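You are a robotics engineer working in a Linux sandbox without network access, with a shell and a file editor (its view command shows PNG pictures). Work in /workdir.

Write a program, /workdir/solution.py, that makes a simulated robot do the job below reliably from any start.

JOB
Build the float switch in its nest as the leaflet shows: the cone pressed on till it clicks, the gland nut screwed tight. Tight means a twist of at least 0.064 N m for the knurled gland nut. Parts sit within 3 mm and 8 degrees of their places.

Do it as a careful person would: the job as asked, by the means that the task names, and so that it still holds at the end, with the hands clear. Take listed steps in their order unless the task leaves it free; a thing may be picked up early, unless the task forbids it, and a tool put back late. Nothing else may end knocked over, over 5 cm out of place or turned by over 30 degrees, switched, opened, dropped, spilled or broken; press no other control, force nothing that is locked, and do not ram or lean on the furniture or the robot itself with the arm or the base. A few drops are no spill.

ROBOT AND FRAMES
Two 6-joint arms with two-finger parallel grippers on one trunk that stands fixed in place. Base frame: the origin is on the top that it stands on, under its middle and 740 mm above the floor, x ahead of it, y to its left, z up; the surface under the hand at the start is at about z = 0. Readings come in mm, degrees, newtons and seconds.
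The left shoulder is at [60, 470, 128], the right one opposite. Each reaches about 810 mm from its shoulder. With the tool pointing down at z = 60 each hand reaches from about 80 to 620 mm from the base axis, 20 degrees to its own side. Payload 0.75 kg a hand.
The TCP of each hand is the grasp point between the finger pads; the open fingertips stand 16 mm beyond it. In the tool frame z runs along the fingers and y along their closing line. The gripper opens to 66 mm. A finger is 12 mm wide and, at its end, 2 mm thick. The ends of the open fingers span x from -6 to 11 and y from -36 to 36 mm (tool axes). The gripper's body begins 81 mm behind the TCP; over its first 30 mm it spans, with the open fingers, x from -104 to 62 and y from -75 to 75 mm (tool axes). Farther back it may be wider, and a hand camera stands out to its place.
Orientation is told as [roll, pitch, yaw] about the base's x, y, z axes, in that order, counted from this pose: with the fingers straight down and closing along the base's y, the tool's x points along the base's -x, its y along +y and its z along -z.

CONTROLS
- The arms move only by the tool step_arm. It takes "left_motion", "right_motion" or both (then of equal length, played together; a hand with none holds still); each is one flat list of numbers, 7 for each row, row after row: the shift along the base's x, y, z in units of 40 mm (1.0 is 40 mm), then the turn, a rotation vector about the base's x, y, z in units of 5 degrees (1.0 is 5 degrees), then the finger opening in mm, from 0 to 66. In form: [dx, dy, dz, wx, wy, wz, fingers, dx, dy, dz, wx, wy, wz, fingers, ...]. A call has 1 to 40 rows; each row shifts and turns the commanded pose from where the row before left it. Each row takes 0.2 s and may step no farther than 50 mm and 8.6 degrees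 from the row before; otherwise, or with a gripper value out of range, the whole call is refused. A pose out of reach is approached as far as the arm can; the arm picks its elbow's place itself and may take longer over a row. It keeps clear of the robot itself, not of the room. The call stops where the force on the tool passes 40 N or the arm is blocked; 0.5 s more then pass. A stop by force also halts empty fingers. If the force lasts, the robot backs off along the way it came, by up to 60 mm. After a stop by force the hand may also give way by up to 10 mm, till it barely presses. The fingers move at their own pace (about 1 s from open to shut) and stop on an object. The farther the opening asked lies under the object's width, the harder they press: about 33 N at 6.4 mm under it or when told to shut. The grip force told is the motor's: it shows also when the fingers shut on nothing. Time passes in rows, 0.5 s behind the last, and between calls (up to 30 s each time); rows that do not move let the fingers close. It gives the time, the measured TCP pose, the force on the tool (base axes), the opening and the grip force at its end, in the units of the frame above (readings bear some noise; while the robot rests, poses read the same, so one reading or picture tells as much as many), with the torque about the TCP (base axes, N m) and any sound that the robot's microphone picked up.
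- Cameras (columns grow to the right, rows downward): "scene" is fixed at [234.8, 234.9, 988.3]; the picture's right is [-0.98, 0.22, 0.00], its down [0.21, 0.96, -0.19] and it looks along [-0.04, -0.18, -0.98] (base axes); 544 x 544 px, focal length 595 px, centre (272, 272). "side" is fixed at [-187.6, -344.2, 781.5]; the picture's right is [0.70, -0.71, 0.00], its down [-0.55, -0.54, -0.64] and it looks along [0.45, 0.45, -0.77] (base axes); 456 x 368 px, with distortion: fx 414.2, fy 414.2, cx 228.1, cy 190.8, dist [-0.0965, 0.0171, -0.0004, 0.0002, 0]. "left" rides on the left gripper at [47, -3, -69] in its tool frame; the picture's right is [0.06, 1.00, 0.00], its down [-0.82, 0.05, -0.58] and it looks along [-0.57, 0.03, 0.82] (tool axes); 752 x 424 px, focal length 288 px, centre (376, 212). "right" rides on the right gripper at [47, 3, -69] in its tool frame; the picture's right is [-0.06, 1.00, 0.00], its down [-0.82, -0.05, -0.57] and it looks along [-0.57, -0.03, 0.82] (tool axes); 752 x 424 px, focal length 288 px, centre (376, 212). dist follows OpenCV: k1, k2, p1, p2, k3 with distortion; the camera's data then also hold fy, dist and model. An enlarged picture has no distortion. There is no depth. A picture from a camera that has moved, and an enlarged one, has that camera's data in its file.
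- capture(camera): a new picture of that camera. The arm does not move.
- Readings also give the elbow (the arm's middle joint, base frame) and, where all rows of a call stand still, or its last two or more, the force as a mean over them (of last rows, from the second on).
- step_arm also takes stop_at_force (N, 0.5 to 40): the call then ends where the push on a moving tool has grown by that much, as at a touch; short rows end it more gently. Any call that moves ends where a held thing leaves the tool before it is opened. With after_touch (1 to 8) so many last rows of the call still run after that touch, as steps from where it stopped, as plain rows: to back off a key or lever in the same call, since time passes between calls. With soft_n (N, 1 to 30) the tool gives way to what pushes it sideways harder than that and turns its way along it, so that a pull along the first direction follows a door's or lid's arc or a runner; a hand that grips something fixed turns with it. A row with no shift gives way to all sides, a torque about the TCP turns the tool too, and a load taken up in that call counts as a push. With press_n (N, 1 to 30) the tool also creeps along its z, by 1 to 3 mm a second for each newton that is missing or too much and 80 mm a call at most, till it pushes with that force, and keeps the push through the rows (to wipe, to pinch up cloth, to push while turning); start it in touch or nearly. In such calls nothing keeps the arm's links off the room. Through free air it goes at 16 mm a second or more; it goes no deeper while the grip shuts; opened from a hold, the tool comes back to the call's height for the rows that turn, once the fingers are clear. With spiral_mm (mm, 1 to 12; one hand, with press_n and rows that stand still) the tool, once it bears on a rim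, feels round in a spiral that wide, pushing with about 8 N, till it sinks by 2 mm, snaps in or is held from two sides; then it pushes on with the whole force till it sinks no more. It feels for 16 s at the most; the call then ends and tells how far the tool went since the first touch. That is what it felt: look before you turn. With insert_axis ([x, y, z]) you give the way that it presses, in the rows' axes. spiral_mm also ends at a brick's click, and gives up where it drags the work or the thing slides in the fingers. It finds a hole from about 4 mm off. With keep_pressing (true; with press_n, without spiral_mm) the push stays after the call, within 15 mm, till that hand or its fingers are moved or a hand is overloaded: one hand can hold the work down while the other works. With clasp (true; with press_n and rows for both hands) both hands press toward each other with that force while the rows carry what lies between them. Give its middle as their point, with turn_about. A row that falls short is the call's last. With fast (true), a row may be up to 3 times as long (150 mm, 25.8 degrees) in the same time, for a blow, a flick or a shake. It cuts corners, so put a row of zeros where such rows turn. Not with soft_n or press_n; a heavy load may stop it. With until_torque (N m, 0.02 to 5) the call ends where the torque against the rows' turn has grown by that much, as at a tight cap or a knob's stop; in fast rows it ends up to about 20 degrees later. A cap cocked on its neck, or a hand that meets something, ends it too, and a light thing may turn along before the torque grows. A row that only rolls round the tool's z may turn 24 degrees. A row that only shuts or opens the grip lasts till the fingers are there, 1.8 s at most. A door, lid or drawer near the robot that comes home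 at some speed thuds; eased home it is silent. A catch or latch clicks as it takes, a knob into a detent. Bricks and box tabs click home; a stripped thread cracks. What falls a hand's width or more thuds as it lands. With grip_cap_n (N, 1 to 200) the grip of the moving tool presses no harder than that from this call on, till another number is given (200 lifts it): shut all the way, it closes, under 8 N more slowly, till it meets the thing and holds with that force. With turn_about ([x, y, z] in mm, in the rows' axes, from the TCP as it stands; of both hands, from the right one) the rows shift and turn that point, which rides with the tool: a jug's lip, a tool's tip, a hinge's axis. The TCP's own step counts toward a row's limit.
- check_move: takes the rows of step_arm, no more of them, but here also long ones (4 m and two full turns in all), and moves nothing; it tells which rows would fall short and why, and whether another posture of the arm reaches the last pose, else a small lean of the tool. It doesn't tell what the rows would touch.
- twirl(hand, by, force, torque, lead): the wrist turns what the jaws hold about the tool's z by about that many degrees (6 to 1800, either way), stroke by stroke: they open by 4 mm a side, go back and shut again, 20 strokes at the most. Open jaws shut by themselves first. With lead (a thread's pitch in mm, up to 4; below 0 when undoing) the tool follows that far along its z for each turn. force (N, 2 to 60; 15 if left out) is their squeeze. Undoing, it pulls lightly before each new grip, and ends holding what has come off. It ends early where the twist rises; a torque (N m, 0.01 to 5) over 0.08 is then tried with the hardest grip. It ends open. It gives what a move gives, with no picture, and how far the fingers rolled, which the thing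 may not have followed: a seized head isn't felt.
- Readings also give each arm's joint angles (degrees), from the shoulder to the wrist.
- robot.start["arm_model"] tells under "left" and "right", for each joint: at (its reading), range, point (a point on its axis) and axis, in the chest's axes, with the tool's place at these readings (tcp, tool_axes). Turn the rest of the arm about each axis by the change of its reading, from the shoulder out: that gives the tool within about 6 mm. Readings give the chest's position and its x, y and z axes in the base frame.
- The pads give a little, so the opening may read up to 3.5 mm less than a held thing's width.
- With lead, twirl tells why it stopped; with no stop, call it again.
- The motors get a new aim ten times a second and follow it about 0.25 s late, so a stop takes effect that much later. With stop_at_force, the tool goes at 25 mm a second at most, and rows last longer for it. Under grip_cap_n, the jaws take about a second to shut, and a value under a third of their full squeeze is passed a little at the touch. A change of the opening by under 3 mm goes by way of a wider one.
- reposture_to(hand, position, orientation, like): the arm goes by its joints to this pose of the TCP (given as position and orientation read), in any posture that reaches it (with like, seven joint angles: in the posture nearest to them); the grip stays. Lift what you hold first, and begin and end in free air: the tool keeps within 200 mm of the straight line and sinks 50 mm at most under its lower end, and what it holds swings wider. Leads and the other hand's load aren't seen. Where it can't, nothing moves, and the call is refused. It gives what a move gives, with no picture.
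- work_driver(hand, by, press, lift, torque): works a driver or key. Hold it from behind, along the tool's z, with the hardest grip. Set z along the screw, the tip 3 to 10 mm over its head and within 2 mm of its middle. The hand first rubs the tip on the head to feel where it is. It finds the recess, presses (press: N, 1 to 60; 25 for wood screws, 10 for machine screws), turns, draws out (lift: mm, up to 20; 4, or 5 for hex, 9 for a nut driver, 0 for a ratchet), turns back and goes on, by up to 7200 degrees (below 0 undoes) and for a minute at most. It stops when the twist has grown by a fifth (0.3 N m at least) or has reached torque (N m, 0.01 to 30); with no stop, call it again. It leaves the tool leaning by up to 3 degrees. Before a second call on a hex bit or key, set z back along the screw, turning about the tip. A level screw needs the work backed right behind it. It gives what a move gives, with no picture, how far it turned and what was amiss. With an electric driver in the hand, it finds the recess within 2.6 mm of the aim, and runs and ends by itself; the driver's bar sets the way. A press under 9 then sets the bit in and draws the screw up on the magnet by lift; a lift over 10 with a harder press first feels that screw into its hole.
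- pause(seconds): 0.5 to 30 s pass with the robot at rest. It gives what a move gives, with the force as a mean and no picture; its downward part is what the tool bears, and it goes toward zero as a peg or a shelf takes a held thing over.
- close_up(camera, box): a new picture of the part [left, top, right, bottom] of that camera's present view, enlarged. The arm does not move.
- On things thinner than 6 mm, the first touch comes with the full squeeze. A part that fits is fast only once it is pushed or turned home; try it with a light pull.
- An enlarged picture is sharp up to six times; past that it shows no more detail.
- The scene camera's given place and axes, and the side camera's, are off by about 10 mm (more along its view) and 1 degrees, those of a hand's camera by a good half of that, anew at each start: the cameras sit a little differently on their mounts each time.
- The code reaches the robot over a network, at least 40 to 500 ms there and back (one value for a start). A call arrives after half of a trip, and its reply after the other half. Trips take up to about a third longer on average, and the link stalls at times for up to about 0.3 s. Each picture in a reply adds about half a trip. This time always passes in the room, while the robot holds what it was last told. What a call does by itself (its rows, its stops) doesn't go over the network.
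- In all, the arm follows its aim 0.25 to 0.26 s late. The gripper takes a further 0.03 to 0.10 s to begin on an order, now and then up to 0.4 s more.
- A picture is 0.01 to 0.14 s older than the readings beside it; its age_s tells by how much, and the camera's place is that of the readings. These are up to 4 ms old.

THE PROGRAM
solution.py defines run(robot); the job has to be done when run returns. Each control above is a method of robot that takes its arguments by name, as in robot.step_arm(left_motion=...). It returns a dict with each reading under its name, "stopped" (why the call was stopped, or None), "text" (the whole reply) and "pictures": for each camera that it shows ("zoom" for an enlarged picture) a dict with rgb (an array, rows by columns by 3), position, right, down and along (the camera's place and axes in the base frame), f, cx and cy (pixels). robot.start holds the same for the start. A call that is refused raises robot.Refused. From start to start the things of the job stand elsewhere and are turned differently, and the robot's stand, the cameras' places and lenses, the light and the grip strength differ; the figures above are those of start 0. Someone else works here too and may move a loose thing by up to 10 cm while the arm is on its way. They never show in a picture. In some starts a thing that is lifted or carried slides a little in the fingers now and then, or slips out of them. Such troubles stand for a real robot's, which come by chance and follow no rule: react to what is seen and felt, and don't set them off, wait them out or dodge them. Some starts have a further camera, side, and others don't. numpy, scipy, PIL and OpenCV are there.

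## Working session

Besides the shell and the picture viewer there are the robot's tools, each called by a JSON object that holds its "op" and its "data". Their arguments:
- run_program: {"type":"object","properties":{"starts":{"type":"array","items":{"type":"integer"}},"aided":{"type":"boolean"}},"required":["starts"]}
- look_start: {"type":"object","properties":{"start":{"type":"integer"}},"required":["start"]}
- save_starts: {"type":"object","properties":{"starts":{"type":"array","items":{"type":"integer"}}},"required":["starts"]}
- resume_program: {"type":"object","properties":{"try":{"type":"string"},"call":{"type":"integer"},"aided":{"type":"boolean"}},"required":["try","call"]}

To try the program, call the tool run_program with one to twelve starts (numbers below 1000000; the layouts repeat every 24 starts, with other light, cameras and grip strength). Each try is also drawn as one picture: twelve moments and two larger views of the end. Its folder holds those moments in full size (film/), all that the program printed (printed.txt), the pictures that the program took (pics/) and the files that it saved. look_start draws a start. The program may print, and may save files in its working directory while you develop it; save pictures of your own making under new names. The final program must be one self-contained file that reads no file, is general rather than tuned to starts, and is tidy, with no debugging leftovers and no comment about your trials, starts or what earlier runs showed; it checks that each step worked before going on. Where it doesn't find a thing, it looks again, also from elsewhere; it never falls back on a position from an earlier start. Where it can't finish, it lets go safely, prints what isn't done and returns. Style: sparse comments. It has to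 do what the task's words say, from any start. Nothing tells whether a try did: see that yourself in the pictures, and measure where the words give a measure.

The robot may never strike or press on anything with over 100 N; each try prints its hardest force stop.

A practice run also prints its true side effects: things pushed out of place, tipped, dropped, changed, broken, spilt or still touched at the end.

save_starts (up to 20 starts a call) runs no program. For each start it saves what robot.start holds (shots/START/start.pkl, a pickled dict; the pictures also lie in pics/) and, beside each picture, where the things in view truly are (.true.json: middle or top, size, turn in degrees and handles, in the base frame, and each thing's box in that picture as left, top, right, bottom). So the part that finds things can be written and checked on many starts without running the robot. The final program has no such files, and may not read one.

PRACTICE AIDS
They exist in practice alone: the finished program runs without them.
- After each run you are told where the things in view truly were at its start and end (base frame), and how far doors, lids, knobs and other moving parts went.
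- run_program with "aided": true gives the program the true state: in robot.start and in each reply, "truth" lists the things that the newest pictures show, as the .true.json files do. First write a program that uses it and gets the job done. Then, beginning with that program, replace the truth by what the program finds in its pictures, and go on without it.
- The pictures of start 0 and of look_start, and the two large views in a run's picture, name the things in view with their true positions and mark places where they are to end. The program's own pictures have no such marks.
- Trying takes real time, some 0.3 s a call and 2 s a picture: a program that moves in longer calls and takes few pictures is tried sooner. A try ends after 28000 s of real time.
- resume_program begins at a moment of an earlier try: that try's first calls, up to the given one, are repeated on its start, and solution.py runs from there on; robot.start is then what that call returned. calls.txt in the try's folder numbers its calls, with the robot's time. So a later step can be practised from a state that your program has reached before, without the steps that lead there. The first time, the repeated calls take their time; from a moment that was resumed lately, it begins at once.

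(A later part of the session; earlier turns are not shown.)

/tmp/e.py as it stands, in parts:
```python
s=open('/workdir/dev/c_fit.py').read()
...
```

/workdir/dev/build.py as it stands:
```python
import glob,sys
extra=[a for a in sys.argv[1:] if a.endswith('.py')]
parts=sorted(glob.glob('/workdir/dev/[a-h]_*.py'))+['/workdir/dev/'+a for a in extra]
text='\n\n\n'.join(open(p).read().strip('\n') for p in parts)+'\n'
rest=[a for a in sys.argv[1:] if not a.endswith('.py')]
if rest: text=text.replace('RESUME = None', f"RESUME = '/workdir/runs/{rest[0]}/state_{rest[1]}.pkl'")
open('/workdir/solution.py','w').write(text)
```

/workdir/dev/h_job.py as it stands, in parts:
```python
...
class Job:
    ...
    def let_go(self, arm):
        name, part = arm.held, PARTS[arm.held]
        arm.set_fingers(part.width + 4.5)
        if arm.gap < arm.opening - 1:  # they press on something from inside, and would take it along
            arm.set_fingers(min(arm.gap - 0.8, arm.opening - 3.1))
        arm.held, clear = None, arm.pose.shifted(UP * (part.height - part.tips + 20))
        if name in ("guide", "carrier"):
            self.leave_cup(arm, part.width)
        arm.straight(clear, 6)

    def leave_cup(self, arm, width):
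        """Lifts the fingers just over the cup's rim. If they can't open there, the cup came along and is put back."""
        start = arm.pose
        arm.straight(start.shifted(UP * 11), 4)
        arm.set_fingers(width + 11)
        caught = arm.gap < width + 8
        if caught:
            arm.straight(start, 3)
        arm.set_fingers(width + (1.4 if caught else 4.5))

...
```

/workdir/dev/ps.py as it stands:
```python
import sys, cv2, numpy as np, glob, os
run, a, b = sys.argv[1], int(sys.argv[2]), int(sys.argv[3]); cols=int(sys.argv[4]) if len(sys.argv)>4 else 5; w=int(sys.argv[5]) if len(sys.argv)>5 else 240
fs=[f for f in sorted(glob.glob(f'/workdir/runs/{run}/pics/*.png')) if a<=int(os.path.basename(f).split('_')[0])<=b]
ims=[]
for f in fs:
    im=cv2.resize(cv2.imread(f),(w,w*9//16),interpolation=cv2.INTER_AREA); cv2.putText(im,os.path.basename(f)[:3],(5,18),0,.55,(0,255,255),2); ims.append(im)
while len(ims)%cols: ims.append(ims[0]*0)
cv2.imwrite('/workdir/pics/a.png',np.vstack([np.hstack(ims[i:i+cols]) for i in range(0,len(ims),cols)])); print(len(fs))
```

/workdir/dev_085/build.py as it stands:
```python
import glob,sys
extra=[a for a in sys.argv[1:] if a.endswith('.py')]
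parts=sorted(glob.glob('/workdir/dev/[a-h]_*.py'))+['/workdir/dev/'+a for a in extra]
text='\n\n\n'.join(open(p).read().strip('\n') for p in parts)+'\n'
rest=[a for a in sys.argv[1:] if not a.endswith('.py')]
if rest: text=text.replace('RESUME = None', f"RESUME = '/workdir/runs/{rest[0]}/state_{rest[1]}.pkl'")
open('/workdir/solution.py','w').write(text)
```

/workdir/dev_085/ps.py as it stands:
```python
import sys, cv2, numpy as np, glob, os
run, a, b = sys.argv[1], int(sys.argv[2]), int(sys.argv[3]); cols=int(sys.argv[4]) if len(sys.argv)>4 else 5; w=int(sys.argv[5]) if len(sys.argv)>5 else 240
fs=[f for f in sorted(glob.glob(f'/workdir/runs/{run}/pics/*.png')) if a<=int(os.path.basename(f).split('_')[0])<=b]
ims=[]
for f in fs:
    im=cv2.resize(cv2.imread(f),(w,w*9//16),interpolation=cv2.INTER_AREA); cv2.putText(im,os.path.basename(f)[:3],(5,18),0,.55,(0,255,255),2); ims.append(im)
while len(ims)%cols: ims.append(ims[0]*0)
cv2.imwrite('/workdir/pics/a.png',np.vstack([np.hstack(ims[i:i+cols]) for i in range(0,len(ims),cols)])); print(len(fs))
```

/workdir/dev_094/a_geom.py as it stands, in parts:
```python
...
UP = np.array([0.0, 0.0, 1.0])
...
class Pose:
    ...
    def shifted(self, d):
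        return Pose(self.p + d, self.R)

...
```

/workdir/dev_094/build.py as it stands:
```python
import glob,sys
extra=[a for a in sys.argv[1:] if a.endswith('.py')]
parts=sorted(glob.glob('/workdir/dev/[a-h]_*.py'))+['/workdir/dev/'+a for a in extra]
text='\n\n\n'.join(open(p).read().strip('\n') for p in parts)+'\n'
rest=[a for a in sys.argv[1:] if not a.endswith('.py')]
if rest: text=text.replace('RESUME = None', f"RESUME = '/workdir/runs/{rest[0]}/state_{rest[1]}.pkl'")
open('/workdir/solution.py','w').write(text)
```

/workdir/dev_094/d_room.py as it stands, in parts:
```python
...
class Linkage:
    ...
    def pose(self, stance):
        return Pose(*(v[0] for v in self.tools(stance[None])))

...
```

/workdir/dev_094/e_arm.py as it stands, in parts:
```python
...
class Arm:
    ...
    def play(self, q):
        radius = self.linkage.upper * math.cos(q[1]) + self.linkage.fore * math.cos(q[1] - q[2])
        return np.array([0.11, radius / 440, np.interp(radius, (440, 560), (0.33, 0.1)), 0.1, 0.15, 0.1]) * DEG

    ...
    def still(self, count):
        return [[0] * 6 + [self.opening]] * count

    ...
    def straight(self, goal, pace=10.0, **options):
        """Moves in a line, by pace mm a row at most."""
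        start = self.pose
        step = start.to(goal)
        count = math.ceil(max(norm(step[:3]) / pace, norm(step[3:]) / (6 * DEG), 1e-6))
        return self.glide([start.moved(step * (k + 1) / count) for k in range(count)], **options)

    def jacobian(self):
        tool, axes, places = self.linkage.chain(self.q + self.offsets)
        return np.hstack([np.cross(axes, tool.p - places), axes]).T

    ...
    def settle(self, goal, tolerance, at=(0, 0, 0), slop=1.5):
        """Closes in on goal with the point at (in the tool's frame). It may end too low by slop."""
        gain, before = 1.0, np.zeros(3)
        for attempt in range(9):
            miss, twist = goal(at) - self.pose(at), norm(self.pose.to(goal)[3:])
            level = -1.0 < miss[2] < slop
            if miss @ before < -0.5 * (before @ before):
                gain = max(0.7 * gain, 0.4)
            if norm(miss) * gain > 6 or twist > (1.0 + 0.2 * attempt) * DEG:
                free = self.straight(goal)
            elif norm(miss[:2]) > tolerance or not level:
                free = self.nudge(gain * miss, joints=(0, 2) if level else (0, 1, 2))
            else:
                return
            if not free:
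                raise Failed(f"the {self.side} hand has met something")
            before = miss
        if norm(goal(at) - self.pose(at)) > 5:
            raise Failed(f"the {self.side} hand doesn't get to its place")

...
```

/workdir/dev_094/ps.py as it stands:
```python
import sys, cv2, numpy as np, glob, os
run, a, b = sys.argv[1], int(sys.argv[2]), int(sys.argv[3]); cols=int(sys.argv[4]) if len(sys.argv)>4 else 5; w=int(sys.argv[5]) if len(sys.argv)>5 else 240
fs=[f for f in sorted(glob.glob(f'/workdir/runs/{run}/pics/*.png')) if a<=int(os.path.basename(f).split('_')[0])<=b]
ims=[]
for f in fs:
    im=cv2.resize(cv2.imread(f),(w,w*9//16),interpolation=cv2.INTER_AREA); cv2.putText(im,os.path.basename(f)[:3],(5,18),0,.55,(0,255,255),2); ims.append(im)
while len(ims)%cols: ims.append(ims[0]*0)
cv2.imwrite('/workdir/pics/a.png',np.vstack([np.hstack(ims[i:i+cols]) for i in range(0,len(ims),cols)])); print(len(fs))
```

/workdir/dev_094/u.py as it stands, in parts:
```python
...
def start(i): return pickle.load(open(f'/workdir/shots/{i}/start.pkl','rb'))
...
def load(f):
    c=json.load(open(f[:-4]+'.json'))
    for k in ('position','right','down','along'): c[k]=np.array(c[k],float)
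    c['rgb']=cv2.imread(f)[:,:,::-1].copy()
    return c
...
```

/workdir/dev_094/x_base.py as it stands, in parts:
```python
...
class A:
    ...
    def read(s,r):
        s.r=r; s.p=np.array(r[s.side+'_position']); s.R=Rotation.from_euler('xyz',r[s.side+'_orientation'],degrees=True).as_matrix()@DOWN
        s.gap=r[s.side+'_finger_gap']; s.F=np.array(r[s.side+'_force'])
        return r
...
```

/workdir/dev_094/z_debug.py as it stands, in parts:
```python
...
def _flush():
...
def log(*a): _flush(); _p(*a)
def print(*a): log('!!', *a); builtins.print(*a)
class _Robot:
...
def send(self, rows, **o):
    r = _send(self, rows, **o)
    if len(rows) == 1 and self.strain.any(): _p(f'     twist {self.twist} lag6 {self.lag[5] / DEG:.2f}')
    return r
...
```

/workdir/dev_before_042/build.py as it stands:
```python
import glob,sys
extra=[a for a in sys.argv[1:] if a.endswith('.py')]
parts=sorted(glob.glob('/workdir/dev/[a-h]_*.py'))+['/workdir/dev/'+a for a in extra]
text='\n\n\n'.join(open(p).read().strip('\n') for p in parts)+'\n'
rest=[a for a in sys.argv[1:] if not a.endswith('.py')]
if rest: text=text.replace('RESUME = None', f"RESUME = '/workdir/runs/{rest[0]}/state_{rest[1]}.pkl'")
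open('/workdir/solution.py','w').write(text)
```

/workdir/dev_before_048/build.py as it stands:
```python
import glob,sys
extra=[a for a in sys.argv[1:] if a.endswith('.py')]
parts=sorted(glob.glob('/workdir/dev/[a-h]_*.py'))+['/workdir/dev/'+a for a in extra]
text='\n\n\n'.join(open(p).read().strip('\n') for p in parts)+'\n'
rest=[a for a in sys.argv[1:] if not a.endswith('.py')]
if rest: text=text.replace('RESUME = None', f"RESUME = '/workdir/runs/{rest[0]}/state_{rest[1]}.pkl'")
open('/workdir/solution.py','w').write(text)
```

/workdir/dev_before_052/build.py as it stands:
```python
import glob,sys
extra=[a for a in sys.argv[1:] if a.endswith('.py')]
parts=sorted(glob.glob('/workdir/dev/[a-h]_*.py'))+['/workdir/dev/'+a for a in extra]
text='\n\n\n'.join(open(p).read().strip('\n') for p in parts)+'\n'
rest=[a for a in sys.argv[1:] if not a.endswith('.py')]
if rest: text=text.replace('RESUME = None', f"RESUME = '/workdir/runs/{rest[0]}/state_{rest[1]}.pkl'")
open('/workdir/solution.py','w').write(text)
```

```bash
cd /workdir; cat > dev/n21.py <<'E'
# practice only: lets go of the carrier that the right hand holds, without the first gap check
def run(robot):
    try:
        r = _Robot(robot); r.start = pickle.load(open('/workdir/shots/470/start.pkl', 'rb'))
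        job = Job(r); arm = job.bench.arms['right']; arm.opening = 0
        arm.read(r.step_arm(right_motion=[0] * 7)); arm.command = arm.told
        arm.slack = np.array([0, 1, 1, 0, 0, 0]) * np.sign(-arm.jacobian()[2]) * arm.play(arm.q)
        arm.opening = 42.5; arm.send(arm.still(2)); log('gap', arm.gap)
        clear = arm.pose.shifted(UP * 44)
        job.leave_cup(arm, 38); arm.straight(clear, 6)
        r.capture(camera='right'); r.step_arm(right_motion=[0, 0, 0, 0, 0, 0, arm.opening])
    except Exception: log(traceback.format_exc()); builtins.print(traceback.format_exc()[-600:])
    finally: _flush()
E
python3 dev/build.py z_debug.py n21.py
```

```text
(no output)
```

{"op": "resume_program", "data": {"try": "100_start509", "call": 151, "aided": true}}

```text
start 509: the program ran to its end; ended at 265 s after 10 calls; force stops 0; side effects: none; picture: runs/102_start509/film.png
truly, at the start (base frame, mm): float cup middle [201.0, -73.0, 25.0], turned -37.0 degrees; ball guide middle [-119.0, -83.0, 25.0], turned 15.0 degrees; steel ball middle [47.0, -72.0, 10.0], turned 108.0 degrees; microswitch carrier middle [-28.0, -125.0, 13.0], turned -73.0 degrees; float gasket middle [359.0, 223.0, 4.0], turned 76.0 degrees; float cone middle [333.0, 82.0, 30.0], turned 162.0 degrees; knurled gland nut middle [227.0, 241.0, 11.0], turned 103.0 degrees; ball rest middle [21.0, -191.0, 6.0], turned 45.0 degrees; leaflet middle [-68.0, 210.0, 133.0], turned 41.0 degrees
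truly, at the end (base frame, mm): float cup middle [155.0, 14.0, 33.0], turned -33.0 degrees; ball guide middle [155.0, 14.0, 36.0], turned -9.0 degrees; microswitch carrier middle [155.0, 14.0, 66.0], turned 63.0 degrees; float gasket middle [359.0, 223.0, 4.0], turned 76.0 degrees; float cone middle [333.0, 82.0, 30.0], turned 162.0 degrees; knurled gland nut middle [227.0, 241.0, 11.0], turned 103.0 degrees; ball rest middle [21.0, -191.0, 6.0], turned 45.0 degrees; leaflet middle [-68.0, 210.0, 133.0], turned 41.0 degrees
```

```bash
cd /workdir; cat runs/102_start509/log.txt
```

```text
       T cup z33.0 y-26.0 t0.0 carrier z68.0 y62.0 t1.0 cone z30.0 y162.0 t0.0 nut z11.0 y103.0 t0.0
       T cup z33.0 y-31.0 t1.0 carrier z66.0 y59.0 t1.0 cone z30.0 y162.0 t0.0 nut z11.0 y103.0 t0.0
gap 41.3
       T cup z42.0 y-31.0 t4.0 carrier z75.0 y59.0 t4.0 cone z30.0 y162.0 t0.0 nut z11.0 y103.0 t0.0
       T cup z46.0 y-31.0 t4.0 carrier z78.0 y59.0 t4.0 cone z30.0 y162.0 t0.0 nut z11.0 y103.0 t0.0
       T cup z46.0 y-31.0 t4.0 carrier z79.0 y59.0 t4.0 cone z30.0 y162.0 t0.0 nut z11.0 y103.0 t0.0
set_fingers(49) -> None gap 41.7 sq 0.1 F [ 0.9  3.5 -3.7] z 88.0 #5(+2) t258
       T cup z40.0 y-31.0 t4.0 carrier z72.0 y59.0 t4.0 cone z30.0 y162.0 t0.0 nut z11.0 y103.0 t0.0
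       T cup z33.0 y-32.0 t0.0 carrier z66.0 y63.0 t0.0 cone z30.0 y162.0 t0.0 nut z11.0 y103.0 t0.0
set_fingers(39.40) -> None gap 38.8 sq 0.1 F [-0.4 -2.4  2.2] z 73.6 #7(+1) t262
       T cup z33.0 y-33.0 t0.0 carrier z66.0 y63.0 t0.0 cone z30.0 y162.0 t0.0 nut z11.0 y103.0 t0.0
       T cup z33.0 y-33.0 t0.0 carrier z66.0 y63.0 t0.0 cone z30.0 y162.0 t0.0 nut z11.0 y103.0 t0.0
```

```bash
cd /workdir; python3 - <<'E'
p='dev/h_job.py'; s=open(p).read()
a='''            self.leave_cup(arm, part.width)
'''
assert s.count(a)==1; s=s.replace(a,'''            self.leave_cup(arm, part.width, 11 if name == "guide" else 8)
''')
a='''    def leave_cup(self, arm, width):'''; assert s.count(a)==1; s=s.replace(a,'''    def leave_cup(self, arm, width, rise):''')
a='''        arm.straight(start.shifted(UP * 11), 4)
'''; assert s.count(a)==1; s=s.replace(a,'''        arm.straight(start.shifted(UP * rise), 4)
''')
open(p,'w').write(s)
p='dev/e_arm.py'; s=open(p).read()
a='hand has met something'; assert s.count(a)==1; s=s.replace(a,'hand has been stopped'); open(p,'w').write(s)
E
sed -i 's/job.leave_cup(arm, 38)/job.leave_cup(arm, 38, 8)/' dev/n21.py; python3 dev/build.py z_debug.py n21.py
```

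```text
(no output)
```

{"op": "resume_program", "data": {"try": "100_start509", "call": 151, "aided": true}}

```text
start 509: the program ran to its end; ended at 265 s after 10 calls; force stops 0; side effects: none; picture: runs/103_start509/film.png
truly, at the start (base frame, mm): float cup middle [201.0, -73.0, 25.0], turned -37.0 degrees; ball guide middle [-119.0, -83.0, 25.0], turned 15.0 degrees; steel ball middle [47.0, -72.0, 10.0], turned 108.0 degrees; microswitch carrier middle [-28.0, -125.0, 13.0], turned -73.0 degrees; float gasket middle [359.0, 223.0, 4.0], turned 76.0 degrees; float cone middle [333.0, 82.0, 30.0], turned 162.0 degrees; knurled gland nut middle [227.0, 241.0, 11.0], turned 103.0 degrees; ball rest middle [21.0, -191.0, 6.0], turned 45.0 degrees; leaflet middle [-68.0, 210.0, 133.0], turned 41.0 degrees
truly, at the end (base frame, mm): float cup middle [156.0, 14.0, 33.0], turned -33.0 degrees; ball guide middle [156.0, 13.0, 36.0], turned -5.0 degrees; microswitch carrier middle [155.0, 13.0, 66.0], turned 62.0 degrees; float gasket middle [359.0, 223.0, 4.0], turned 76.0 degrees; float cone middle [333.0, 82.0, 30.0], turned 162.0 degrees; knurled gland nut middle [227.0, 241.0, 11.0], turned 103.0 degrees; ball rest middle [21.0, -191.0, 6.0], turned 45.0 degrees; leaflet middle [-68.0, 210.0, 133.0], turned 41.0 degrees
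```

```bash
cd /workdir; cat runs/103_start509/log.txt; python3 dev/build.py; diff solution.py plain_094.py; python3 -m py_compile solution.py && awk 'length>120' solution.py | wc -l; cp solution.py plain_104.py; rm -rf dev_104; cp -r dev dev_104; md5sum solution.py
```

```text
       T cup z33.0 y-26.0 t0.0 carrier z68.0 y62.0 t1.0 cone z30.0 y162.0 t0.0 nut z11.0 y103.0 t0.0
       T cup z33.0 y-31.0 t1.0 carrier z66.0 y59.0 t1.0 cone z30.0 y162.0 t0.0 nut z11.0 y103.0 t0.0
gap 41.3
       T cup z40.0 y-31.0 t4.0 carrier z72.0 y59.0 t4.0 cone z30.0 y162.0 t0.0 nut z11.0 y103.0 t0.0
       T cup z43.0 y-31.0 t5.0 carrier z75.0 y59.0 t5.0 cone z30.0 y162.0 t0.0 nut z11.0 y103.0 t0.0
       T cup z44.0 y-31.0 t5.0 carrier z76.0 y59.0 t5.0 cone z30.0 y162.0 t0.0 nut z11.0 y103.0 t0.0
set_fingers(49) -> None gap 41.7 sq 0.1 F [ 0.8  3.2 -3.5] z 85.2 #5(+2) t258
       T cup z40.0 y-31.0 t4.0 carrier z72.0 y59.0 t4.0 cone z30.0 y162.0 t0.0 nut z11.0 y103.0 t0.0
       T cup z33.0 y-33.0 t0.0 carrier z66.0 y62.0 t0.0 cone z30.0 y162.0 t0.0 nut z11.0 y103.0 t0.0
set_fingers(39.40) -> None gap 38.8 sq 0.5 F [-1.4 -6.   5. ] z 76.2 #7(+1) t261
       T cup z33.0 y-33.0 t0.0 carrier z66.0 y62.0 t0.0 cone z30.0 y162.0 t0.0 nut z11.0 y103.0 t0.0
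       T cup z33.0 y-33.0 t0.0 carrier z66.0 y62.0 t0.0 cone z30.0 y162.0 t0.0 nut z11.0 y103.0 t0.0
893c893
<                 raise Failed(f"the {self.side} hand has been stopped")
---
>                 raise Failed(f"the {self.side} hand has met something")
1624,1625c1624,1625
<         if name in ("guide", "carrier"):
<             self.leave_cup(arm, part.width, 11 if name == "guide" else 8)
---
>         if name == "guide":
>             self.leave_cup(arm)
1628c1628
<     def leave_cup(self, arm, width, rise):
---
>     def leave_cup(self, arm):
1630,1631c1630,1631
<         start = arm.pose
<         arm.straight(start.shifted(UP * rise), 4)
---
>         start, width = arm.pose, PARTS["guide"].width
>         arm.straight(start.shifted(UP * 11), 4)
0
c474dacbd4fc751a95cb15ec5a7d8d75  solution.py
```

{"op": "run_program", "data": {"starts": [518,519,520,521,522,523,524,525,526,527,528,529]}}

```text
start 518: the program ran to its end; ended at 590 s after 316 calls; force stops 0; side effects: none; picture: runs/104_start518/film.png
truly, at the start (base frame, mm): float cup middle [285.0, 260.0, 25.0], turned 25.0 degrees; ball guide middle [179.0, 295.0, 25.0], turned -131.0 degrees; steel ball middle [232.0, 315.0, 10.0], turned -70.0 degrees; microswitch carrier middle [432.0, 295.0, 13.0], turned 115.0 degrees; float gasket middle [231.0, 66.0, 4.0], turned -146.0 degrees; float cone middle [129.0, -77.0, 30.0], turned 17.0 degrees; knurled gland nut middle [50.0, 114.0, 11.0], turned -27.0 degrees; ball rest middle [332.0, 403.0, 6.0], turned -135.0 degrees; leaflet middle [419.0, -11.0, 133.0], turned -136.0 degrees
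truly, at the end (base frame, mm): float cup middle [198.0, 198.0, 33.0], turned 179.0 degrees; ball guide middle [198.0, 198.0, 36.0], turned 33.0 degrees; microswitch carrier middle [198.0, 198.0, 66.0], turned -126.0 degrees; float gasket middle [198.0, 198.0, 46.0], turned 31.0 degrees; float cone middle [198.0, 198.0, 80.0], turned -149.0 degrees; knurled gland nut middle [198.0, 198.0, 111.0], turned 176.0 degrees; ball rest middle [332.0, 403.0, 6.0], turned -135.0 degrees

start 519: the program ran to its end; ended at 697 s after 374 calls; force stops 0; side effects: none; picture: runs/104_start519/film.png
truly, at the start (base frame, mm): float cup middle [85.0, -72.0, 25.0], turned 126.0 degrees; ball guide middle [-29.0, -82.0, 25.0], turned -73.0 degrees; steel ball middle [133.0, -219.0, 10.0], turned 127.0 degrees; microswitch carrier middle [233.0, 54.0, 13.0], turned 109.0 degrees; float gasket middle [362.0, 219.0, 4.0], turned 34.0 degrees; float cone middle [227.0, 221.0, 30.0], turned -110.0 degrees; knurled gland nut middle [178.0, 112.0, 11.0], turned -160.0 degrees; ball rest middle [21.0, -191.0, 6.0], turned 45.0 degrees; leaflet middle [-72.0, 202.0, 133.0], turned 49.0 degrees
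truly, at the end (base frame, mm): float cup middle [155.0, 14.0, 33.0], turned 96.0 degrees; ball guide middle [155.0, 14.0, 36.0], turned -100.0 degrees; steel ball middle [155.0, 13.0, 21.0], turned 119.0 degrees; microswitch carrier middle [155.0, 13.0, 66.0], turned -136.0 degrees; float gasket middle [155.0, 14.0, 46.0], turned 72.0 degrees; float cone middle [155.0, 14.0, 80.0], turned -150.0 degrees; knurled gland nut middle [155.0, 14.0, 111.0], turned 170.0 degrees; leaflet middle [-72.0, 202.0, 133.0], turned 49.0 degrees

start 520: the program ran to its end; ended at 575 s after 347 calls; force stops 0; side effects: none; picture: runs/104_start520/film.png
truly, at the start (base frame, mm): float cup middle [155.0, -76.0, 25.0], turned -41.0 degrees; ball guide middle [-36.0, -226.0, 25.0], turned 136.0 degrees; steel ball middle [40.0, -91.0, 10.0], turned -3.0 degrees; microswitch carrier middle [183.0, -301.0, 13.0], turned -25.0 degrees; float gasket middle [74.0, 219.0, 4.0], turned 102.0 degrees; float cone middle [135.0, 309.0, 30.0], turned 11.0 degrees; knurled gland nut middle [20.0, 141.0, 11.0], turned 65.0 degrees; ball rest middle [150.0, -220.0, 6.0], turned 90.0 degrees
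truly, at the end (base frame, mm): float cup middle [99.0, 19.0, 33.0], turned -7.0 degrees; ball guide middle [99.0, 19.0, 36.0], turned 70.0 degrees; steel ball middle [99.0, 20.0, 21.0], turned 139.0 degrees; microswitch carrier middle [99.0, 19.0, 66.0], turned -92.0 degrees; float gasket middle [99.0, 20.0, 46.0], turned 104.0 degrees; float cone middle [99.0, 19.0, 80.0], turned -28.0 degrees; knurled gland nut middle [99.0, 19.0, 111.0], turned 56.0 degrees; ball rest middle [150.0, -220.0, 6.0], turned 90.0 degrees

start 521: the program ran to its end; ended at 681 s after 427 calls; force stops 0; side effects: none; picture: runs/104_start521/film.png
truly, at the start (base frame, mm): float cup middle [69.0, -173.0, 25.0], turned -7.0 degrees; ball guide middle [-72.0, -262.0, 25.0], turned 162.0 degrees; steel ball middle [170.0, -220.0, 10.0], turned 122.0 degrees; microswitch carrier middle [53.0, -293.0, 13.0], turned 158.0 degrees; float gasket middle [198.0, 250.0, 4.0], turned 50.0 degrees; float cone middle [15.0, 198.0, 30.0], turned 57.0 degrees; knurled gland nut middle [172.0, 143.0, 11.0], turned -127.0 degrees; ball rest middle [150.0, -320.0, 6.0], turned 90.0 degrees
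truly, at the end (base frame, mm): float cup middle [100.0, -80.0, 33.0], turned -86.0 degrees; ball guide middle [100.0, -80.0, 36.0], turned 106.0 degrees; steel ball middle [100.0, -80.0, 21.0], turned 32.0 degrees; microswitch carrier middle [100.0, -80.0, 66.0], turned 89.0 degrees; float gasket middle [100.0, -80.0, 46.0], turned -56.0 degrees; float cone middle [100.0, -80.0, 80.0], turned 81.0 degrees; knurled gland nut middle [100.0, -80.0, 111.0], turned -154.0 degrees; ball rest middle [150.0, -320.0, 6.0], turned 90.0 degrees
Mishap: the right arm was stopped on its way. Trying again.
The cone has slipped out of the fingers.

start 522: the program ran to its end; ended at 680 s after 424 calls; force stops 0; side effects: none; picture: runs/104_start522/film.png
truly, at the start (base frame, mm): float cup middle [244.0, -20.0, 25.0], turned -177.0 degrees; ball guide middle [96.0, -155.0, 25.0], turned -39.0 degrees; steel ball middle [334.0, -233.0, 10.0], turned -161.0 degrees; microswitch carrier middle [175.0, -115.0, 13.0], turned -137.0 degrees; float gasket middle [92.0, 92.0, 4.0], turned 58.0 degrees; float cone middle [66.0, 285.0, 30.0], turned -119.0 degrees; knurled gland nut middle [235.0, 176.0, 11.0], turned -27.0 degrees; ball rest middle [150.0, -270.0, 6.0], turned 90.0 degrees
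truly, at the end (base frame, mm): float cup middle [100.0, -30.0, 33.0], turned 179.0 degrees; ball guide middle [99.0, -30.0, 36.0], turned -103.0 degrees; steel ball middle [99.0, -30.0, 21.0], turned -147.0 degrees; microswitch carrier middle [99.0, -30.0, 66.0], turned -89.0 degrees; float gasket middle [100.0, -31.0, 46.0], turned -17.0 degrees; float cone middle [100.0, -30.0, 80.0], turned -132.0 degrees; knurled gland nut middle [100.0, -30.0, 111.0], turned -81.0 degrees; ball rest middle [150.0, -270.0, 6.0], turned 90.0 degrees
Mishap: the nut isn't where it was. Trying again.

start 523: the program ran to its end; ended at 517 s after 349 calls; force stops 0; side effects: none; picture: runs/104_start523/film.png
truly, at the start (base frame, mm): float cup middle [153.0, 262.0, 25.0], turned 130.0 degrees; ball guide middle [377.0, 226.0, 25.0], turned 151.0 degrees; steel ball middle [259.0, 285.0, 10.0], turned 78.0 degrees; microswitch carrier middle [195.0, 408.0, 13.0], turned -179.0 degrees; float gasket middle [74.0, 185.0, 4.0], turned 58.0 degrees; float cone middle [-24.0, 121.0, 30.0], turned -90.0 degrees; knurled gland nut middle [53.0, 84.0, 11.0], turned -19.0 degrees; ball rest middle [332.0, 403.0, 6.0], turned -135.0 degrees; leaflet middle [256.0, -19.0, 133.0], turned -146.0 degrees
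truly, at the end (base frame, mm): float cup middle [198.0, 198.0, 33.0], turned 112.0 degrees; ball guide middle [198.0, 198.0, 36.0], turned 107.0 degrees; steel ball middle [198.0, 198.0, 21.0], turned 38.0 degrees; microswitch carrier middle [198.0, 198.0, 66.0], turned 44.0 degrees; float gasket middle [198.0, 199.0, 46.0], turned 60.0 degrees; float cone middle [198.0, 198.0, 80.0], turned -70.0 degrees; knurled gland nut middle [198.0, 198.0, 111.0], turned -8.0 degrees; ball rest middle [332.0, 403.0, 6.0], turned -135.0 degrees

start 524: the program ran to its end; ended at 629 s after 351 calls; force stops 0; side effects: none; picture: runs/104_start524/film.png
truly, at the start (base frame, mm): float cup middle [400.0, 392.0, 25.0], turned -139.0 degrees; ball guide middle [208.0, 226.0, 25.0], turned -116.0 degrees; steel ball middle [384.0, 135.0, 10.0], turned 48.0 degrees; microswitch carrier middle [380.0, 200.0, 13.0], turned 28.0 degrees; float gasket middle [58.0, 108.0, 4.0], turned -97.0 degrees; float cone middle [-107.0, -45.0, 30.0], turned 77.0 degrees; knurled gland nut middle [126.0, 34.0, 11.0], turned -170.0 degrees; ball rest middle [332.0, 332.0, 6.0], turned -135.0 degrees; leaflet middle [293.0, -134.0, 133.0], turned -143.0 degrees
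truly, at the end (base frame, mm): float cup middle [198.0, 127.0, 33.0], turned 150.0 degrees; ball guide middle [198.0, 126.0, 36.0], turned -140.0 degrees; steel ball middle [197.0, 127.0, 21.0], turned 13.0 degrees; microswitch carrier middle [197.0, 126.0, 66.0], turned -131.0 degrees; float gasket middle [198.0, 127.0, 46.0], turned -89.0 degrees; float cone middle [198.0, 127.0, 80.0], turned 101.0 degrees; knurled gland nut middle [198.0, 127.0, 111.0], turned -179.0 degrees; ball rest middle [332.0, 332.0, 6.0], turned -135.0 degrees; leaflet middle [293.0, -134.0, 133.0], turned -143.0 degrees

start 525: the program ran to its end; ended at 570 s after 340 calls; force stops 0; side effects: none; picture: runs/104_start525/film.png
truly, at the start (base frame, mm): float cup middle [91.0, -166.0, 25.0], turned 92.0 degrees; ball guide middle [-34.0, -211.0, 25.0], turned 118.0 degrees; steel ball middle [22.0, -219.0, 10.0], turned -19.0 degrees; microswitch carrier middle [233.0, -183.0, 13.0], turned 164.0 degrees; float gasket middle [215.0, 35.0, 4.0], turned -77.0 degrees; float cone middle [20.0, 190.0, 30.0], turned -136.0 degrees; knurled gland nut middle [155.0, 125.0, 11.0], turned 105.0 degrees; ball rest middle [150.0, -270.0, 6.0], turned 90.0 degrees
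truly, at the end (base frame, mm): float cup middle [100.0, -30.0, 33.0], turned 26.0 degrees; ball guide middle [99.0, -30.0, 36.0], turned 92.0 degrees; steel ball middle [99.0, -29.0, 21.0], turned -76.0 degrees; microswitch carrier middle [99.0, -29.0, 66.0], turned 90.0 degrees; float gasket middle [100.0, -30.0, 46.0], turned -92.0 degrees; float cone middle [100.0, -30.0, 80.0], turned -155.0 degrees; knurled gland nut middle [100.0, -30.0, 111.0], turned 57.0 degrees; ball rest middle [150.0, -270.0, 6.0], turned 90.0 degrees

start 526: the program ran to its end; ended at 626 s after 388 calls; force stops 0; side effects: none; picture: runs/104_start526/film.png
truly, at the start (base frame, mm): float cup middle [6.0, -110.0, 25.0], turned -127.0 degrees; ball guide middle [-67.0, -146.0, 25.0], turned -96.0 degrees; steel ball middle [14.0, -201.0, 10.0], turned 5.0 degrees; microswitch carrier middle [-174.0, -160.0, 13.0], turned 14.0 degrees; float gasket middle [318.0, -38.0, 4.0], turned 56.0 degrees; float cone middle [419.0, 65.0, 30.0], turned 79.0 degrees; knurled gland nut middle [172.0, 222.0, 11.0], turned -7.0 degrees; ball rest middle [-49.0, -262.0, 6.0], turned 45.0 degrees
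truly, at the end (base frame, mm): float cup middle [85.0, -56.0, 33.0], turned -168.0 degrees; ball guide middle [85.0, -56.0, 36.0], turned 34.0 degrees; steel ball middle [85.0, -56.0, 21.0], turned -144.0 degrees; microswitch carrier middle [85.0, -56.0, 66.0], turned 41.0 degrees; float gasket middle [85.0, -56.0, 46.0], turned 50.0 degrees; float cone middle [85.0, -56.0, 80.0], turned -37.0 degrees; knurled gland nut middle [85.0, -56.0, 111.0], turned -33.0 degrees
Mishap: the nut isn't where it was. Trying again.

start 527: the program ran to its end; ended at 675 s after 393 calls; force stops 0; side effects: none; picture: runs/104_start527/film.png
truly, at the start (base frame, mm): float cup middle [110.0, -56.0, 25.0], turned 130.0 degrees; ball guide middle [161.0, 285.0, 25.0], turned -83.0 degrees; steel ball middle [192.0, -115.0, 10.0], turned -170.0 degrees; microswitch carrier middle [281.0, 21.0, 13.0], turned 50.0 degrees; float gasket middle [118.0, 161.0, 4.0], turned 167.0 degrees; float cone middle [264.0, 357.0, 30.0], turned 177.0 degrees; knurled gland nut middle [218.0, 149.0, 11.0], turned 64.0 degrees; ball rest middle [200.0, -170.0, 6.0], turned 90.0 degrees
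truly, at the end (base frame, mm): float cup middle [150.0, 69.0, 33.0], turned 118.0 degrees; ball guide middle [150.0, 70.0, 36.0], turned 92.0 degrees; steel ball middle [150.0, 70.0, 21.0], turned 167.0 degrees; microswitch carrier middle [150.0, 70.0, 66.0], turned 84.0 degrees; float gasket middle [150.0, 69.0, 46.0], turned 148.0 degrees; float cone middle [150.0, 69.0, 80.0], turned 109.0 degrees; knurled gland nut middle [150.0, 69.0, 111.0], turned 40.0 degrees; ball rest middle [200.0, -170.0, 6.0], turned 90.0 degrees
Mishap: the guide isn't where it was. Trying again.
Mishap: the ball guide had fallen over. Trying again.
Mishap: the left arm was stopped on its way. Trying again.
The cone has slipped out of the fingers.

start 528: the program ran to its end; ended at 670 s after 408 calls; force stops 0; side effects: none; picture: runs/104_start528/film.png
truly, at the start (base frame, mm): float cup middle [230.0, -70.0, 25.0], turned -125.0 degrees; ball guide middle [137.0, 66.0, 25.0], turned 42.0 degrees; steel ball middle [304.0, -17.0, 10.0], turned 100.0 degrees; microswitch carrier middle [237.0, -256.0, 13.0], turned -131.0 degrees; float gasket middle [90.0, 181.0, 4.0], turned -6.0 degrees; float cone middle [-107.0, 162.0, 30.0], turned 99.0 degrees; knurled gland nut middle [98.0, -134.0, 11.0], turned -139.0 degrees; ball rest middle [332.0, -191.0, 6.0], turned 135.0 degrees; leaflet middle [-70.0, -174.0, 133.0], turned 134.0 degrees
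truly, at the end (base frame, mm): float cup middle [127.0, -56.0, 33.0], turned -134.0 degrees; ball guide middle [127.0, -56.0, 36.0], turned 21.0 degrees; steel ball middle [127.0, -56.0, 21.0], turned 142.0 degrees; microswitch carrier middle [127.0, -56.0, 66.0], turned 136.0 degrees; float gasket middle [127.0, -56.0, 46.0], turned -25.0 degrees; float cone middle [127.0, -56.0, 80.0], turned 122.0 degrees; knurled gland nut middle [127.0, -56.0, 111.0], turned -158.0 degrees; ball rest middle [332.0, -191.0, 6.0], turned 135.0 degrees

start 529: the program ran to its end; ended at 732 s after 426 calls; force stops 0; side effects: none; picture: runs/104_start529/film.png
truly, at the start (base frame, mm): float cup middle [312.0, -120.0, 25.0], turned -115.0 degrees; ball guide middle [218.0, -295.0, 25.0], turned -90.0 degrees; steel ball middle [87.0, -127.0, 10.0], turned -94.0 degrees; microswitch carrier middle [39.0, -233.0, 13.0], turned 100.0 degrees; float gasket middle [124.0, 298.0, 4.0], turned 115.0 degrees; float cone middle [166.0, 113.0, 30.0], turned -84.0 degrees; knurled gland nut middle [100.0, 93.0, 11.0], turned -48.0 degrees; ball rest middle [150.0, -270.0, 6.0], turned 90.0 degrees
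truly, at the end (base frame, mm): float cup middle [100.0, -30.0, 33.0], turned -129.0 degrees; ball guide middle [100.0, -30.0, 36.0], turned -73.0 degrees; steel ball middle [99.0, -31.0, 21.0], turned 22.0 degrees; microswitch carrier middle [99.0, -30.0, 66.0], turned -88.0 degrees; float gasket middle [100.0, -29.0, 46.0], turned 149.0 degrees; float cone middle [100.0, -30.0, 80.0], turned -108.0 degrees; knurled gland nut middle [100.0, -30.0, 111.0], turned -29.0 degrees; ball rest middle [150.0, -270.0, 6.0], turned 90.0 degrees
```

```bash
cd /workdir; python3 dev/ps.py 104_start518 105 260 6 213; cp pics/a.png pics/b.png; python3 dev/ps.py 104_start527 60 150 6 213; cp pics/a.png pics/c.png;  python3 dev/ps.py 100_start511 160 300 6 213
```

```text
32
19
30
```

View /workdir/pics/b.png

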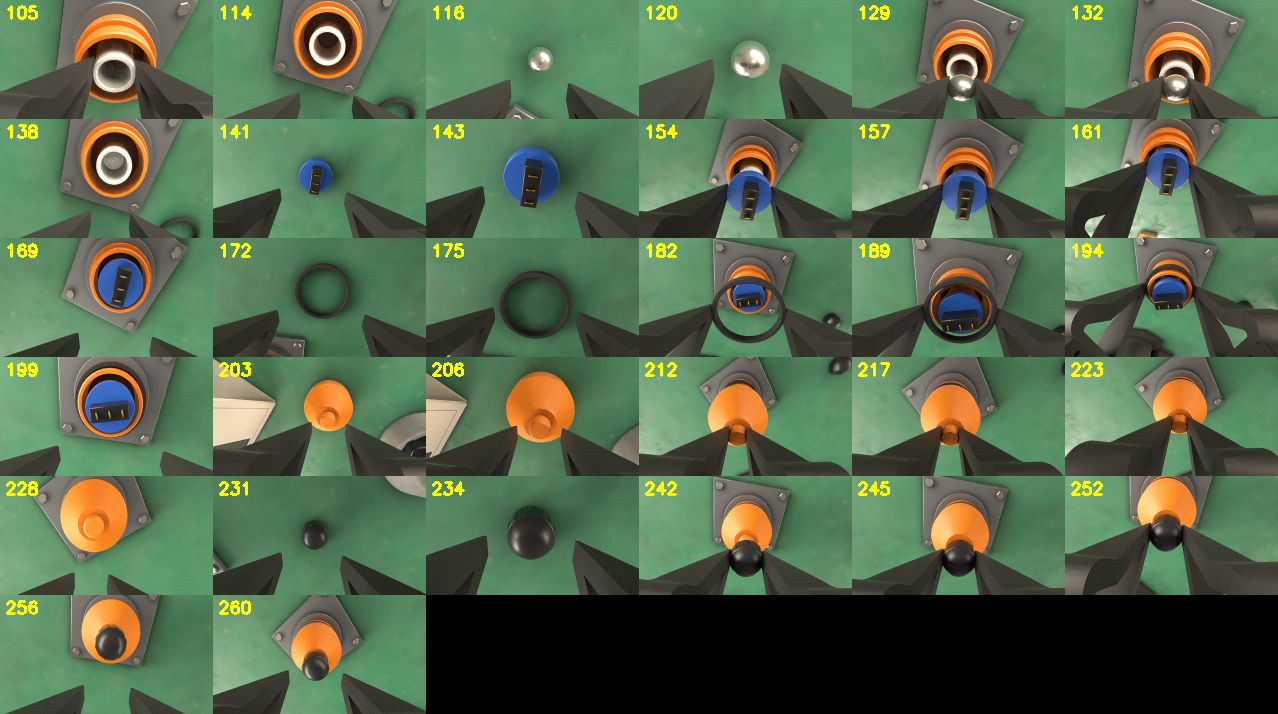

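View /workdir/pics/c.png

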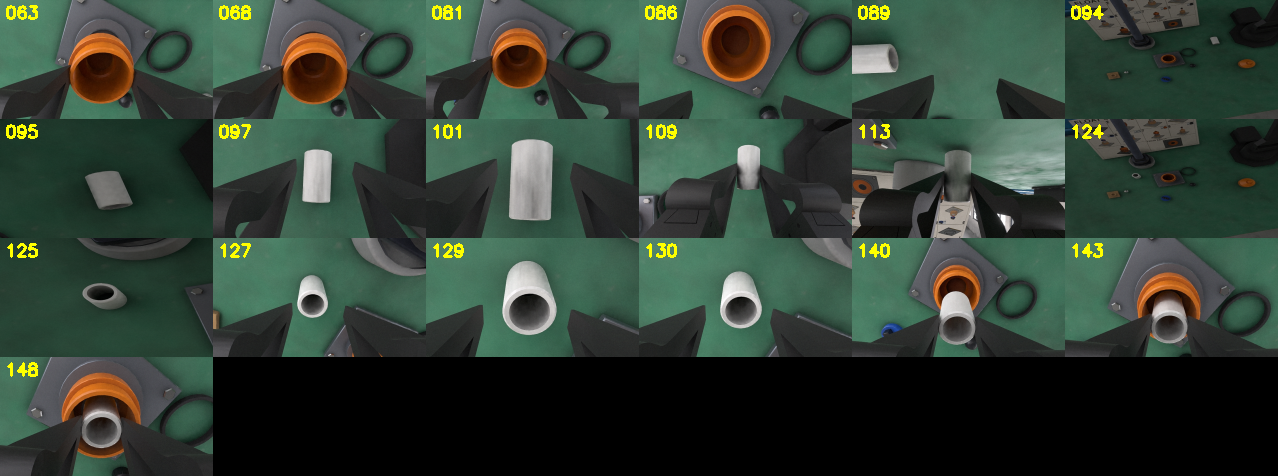

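View /workdir/pics/a.png

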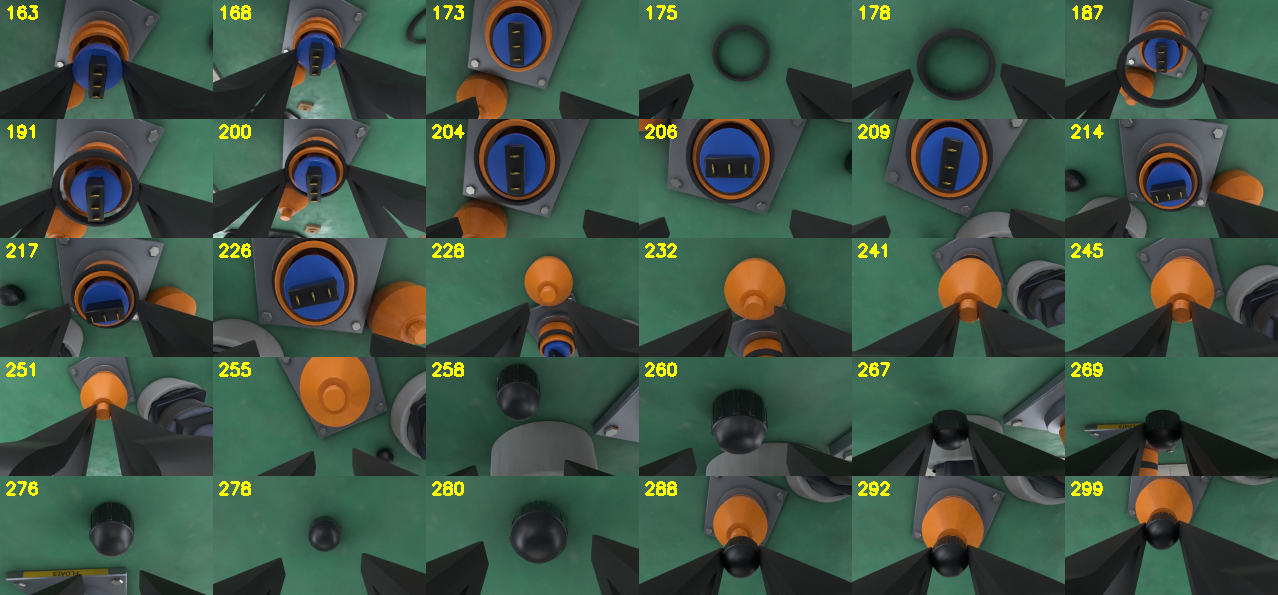

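```bash
cd /workdir
cat > solution.py <<'E'
def run(robot):
    for t in robot.start.get("truth", []):
        if "nut" in t["name"] or "cone" in t["name"] or "carrier" in t["name"]:
            print(t)
E
for r in 104_start518 100_start511; do grep "close_up\|capture" runs/$r/calls.txt | tail -7; ls runs/$r/pics | grep png | tail -7 | tr '\n' ' '; tail -1 runs/$r/calls.txt; done
```

```text
199 365.9 s close_up
206 378.9 s close_up
209 382.1 s close_up
215 389.3 s close_up
219 395.8 s close_up
222 410.1 s close_up
315 585.5 s close_up
234_zoom.png 242_zoom.png 245_zoom.png 252_zoom.png 256_zoom.png 260_zoom.png 359_zoom.png 316 589.5 s step_arm
244 413.9 s close_up
251 425.6 s close_up
255 429.4 s close_up
262 437.4 s close_up
266 442.8 s close_up
268 449.1 s close_up
454 739.3 s close_up
280_zoom.png 288_zoom.png 292_zoom.png 299_zoom.png 303_zoom.png 306_zoom.png 501_zoom.png 455 744.8 s step_arm
```

{"op": "resume_program", "data": {"try": "104_start518", "call": 222, "aided": true}}

```text
start 518: the program ran to its end; ended at 410 s after 0 calls; force stops 0; side effects: none; picture: runs/105_start518/film.png
truly, at the start (base frame, mm): float cup middle [285.0, 260.0, 25.0], turned 25.0 degrees; ball guide middle [179.0, 295.0, 25.0], turned -131.0 degrees; steel ball middle [232.0, 315.0, 10.0], turned -70.0 degrees; microswitch carrier middle [432.0, 295.0, 13.0], turned 115.0 degrees; float gasket middle [231.0, 66.0, 4.0], turned -146.0 degrees; float cone middle [129.0, -77.0, 30.0], turned 17.0 degrees; knurled gland nut middle [50.0, 114.0, 11.0], turned -27.0 degrees; ball rest middle [332.0, 403.0, 6.0], turned -135.0 degrees; leaflet middle [419.0, -11.0, 133.0], turned -136.0 degrees
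truly, at the end (base frame, mm): float cup middle [198.0, 198.0, 33.0], turned 4.0 degrees; ball guide middle [198.0, 199.0, 36.0], turned -141.0 degrees; microswitch carrier middle [198.0, 199.0, 66.0], turned 60.0 degrees; float gasket middle [199.0, 198.0, 46.0], turned -144.0 degrees; float cone middle [198.0, 198.0, 80.0], turned 37.0 degrees; knurled gland nut middle [198.0, 198.0, 120.0], turned 2.0 degrees; ball rest middle [332.0, 403.0, 6.0], turned -135.0 degrees; leaflet middle [419.0, -11.0, 133.0], turned -136.0 degrees
{'name': 'microswitch carrier', 'centre': [198.0, 199.0, 66.0], 'size': [38.0, 38.0, 25.0], 'yaw': 60.0, 'tilt': 0, 'foot_top_z': [53.0, 78.0]}
{'name': 'float cone', 'centre': [198.0, 198.0, 80.0], 'size': [60.0, 60.0, 60.0], 'yaw': 37.0, 'tilt': 0, 'foot_top_z': [50.0, 110.0]}
{'name': 'knurled gland nut', 'centre': [198.0, 198.0, 120.0], 'size': [25.0, 25.0, 22.0], 'yaw': 2.0, 'tilt': 0, 'foot_top_z': [109.0, 131.0]}
```

{"op": "resume_program", "data": {"try": "100_start511", "call": 268, "aided": true}}

```text
start 511: the program ran to its end; ended at 449 s after 0 calls; force stops 0; side effects: none; picture: runs/106_start511/film.png
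truly, at the start (base frame, mm): float cup middle [308.0, -248.0, 25.0], turned -166.0 degrees; ball guide middle [137.0, 45.0, 25.0], turned -167.0 degrees; steel ball middle [215.0, -286.0, 10.0], turned -104.0 degrees; microswitch carrier middle [-16.0, -316.0, 13.0], turned 111.0 degrees; float gasket middle [251.0, -1.0, 4.0], turned -81.0 degrees; float cone middle [75.0, -166.0, 30.0], turned -118.0 degrees; knurled gland nut middle [71.0, 42.0, 11.0], turned 81.0 degrees; ball rest middle [150.0, -320.0, 6.0], turned 90.0 degrees
truly, at the end (base frame, mm): float cup middle [100.0, -80.0, 33.0], turned -86.0 degrees; ball guide middle [100.0, -81.0, 36.0], turned -127.0 degrees; steel ball middle [100.0, -81.0, 21.0], turned -124.0 degrees; microswitch carrier middle [100.0, -80.0, 66.0], turned -73.0 degrees; float gasket middle [100.0, -80.0, 46.0], turned 169.0 degrees; float cone middle [100.0, -80.0, 80.0], turned -118.0 degrees; knurled gland nut middle [100.0, -80.0, 120.0], turned 81.0 degrees; ball rest middle [150.0, -320.0, 6.0], turned 90.0 degrees; leaflet middle [-190.0, -132.0, 133.0], turned 97.0 degrees
{'name': 'microswitch carrier', 'centre': [100.0, -80.0, 66.0], 'size': [38.0, 38.0, 25.0], 'yaw': -73.0, 'tilt': 0, 'foot_top_z': [53.0, 78.0]}
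{'name': 'float cone', 'centre': [100.0, -80.0, 80.0], 'size': [60.0, 60.0, 60.0], 'yaw': -118.0, 'tilt': 0, 'foot_top_z': [50.0, 110.0]}
{'name': 'knurled gland nut', 'centre': [100.0, -80.0, 120.0], 'size': [25.0, 25.0, 22.0], 'yaw': 81.0, 'tilt': 0, 'foot_top_z': [109.0, 131.0]}
```

```bash
cd /workdir; cp plain_104.py solution.py; md5sum solution.py runs/104_start529/solution.py; grep -nE "open\(|pickle|truth|imwrite|aided|sleep" solution.py; python3 -c "import ast;ast.parse(open('solution.py').read());print('ok')"; ls runs/104_start518/film | tr '\n' ' '
python3 - <<'E'
import cv2, numpy as np
ims=[]
for s in range(518,530):
    f=cv2.imread(f'/workdir/runs/104_start{s}/film.png')
    a=f[0:200,60:260].copy(); b=f[400:600,1020:1220].copy()
    cv2.putText(a,str(s),(3,195),0,.6,(0,255,255),2)
    ims.append(np.hstack([a,b,np.zeros((200,10,3),np.uint8)]))
cv2.imwrite('/workdir/pics/a.png',np.vstack([np.hstack(ims[i:i+3]) for i in range(0,12,3)]))
E
```

```text
c474dacbd4fc751a95cb15ec5a7d8d75  solution.py
c474dacbd4fc751a95cb15ec5a7d8d75  runs/104_start529/solution.py
ok
00_0s.png 01_18s.png 02_46s.png 03_95s.png 04_121s.png 05_154s.png 06_190s.png 07_239s.png 08_295s.png 09_388s.png 10_479s.png 11_590s.png 
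```

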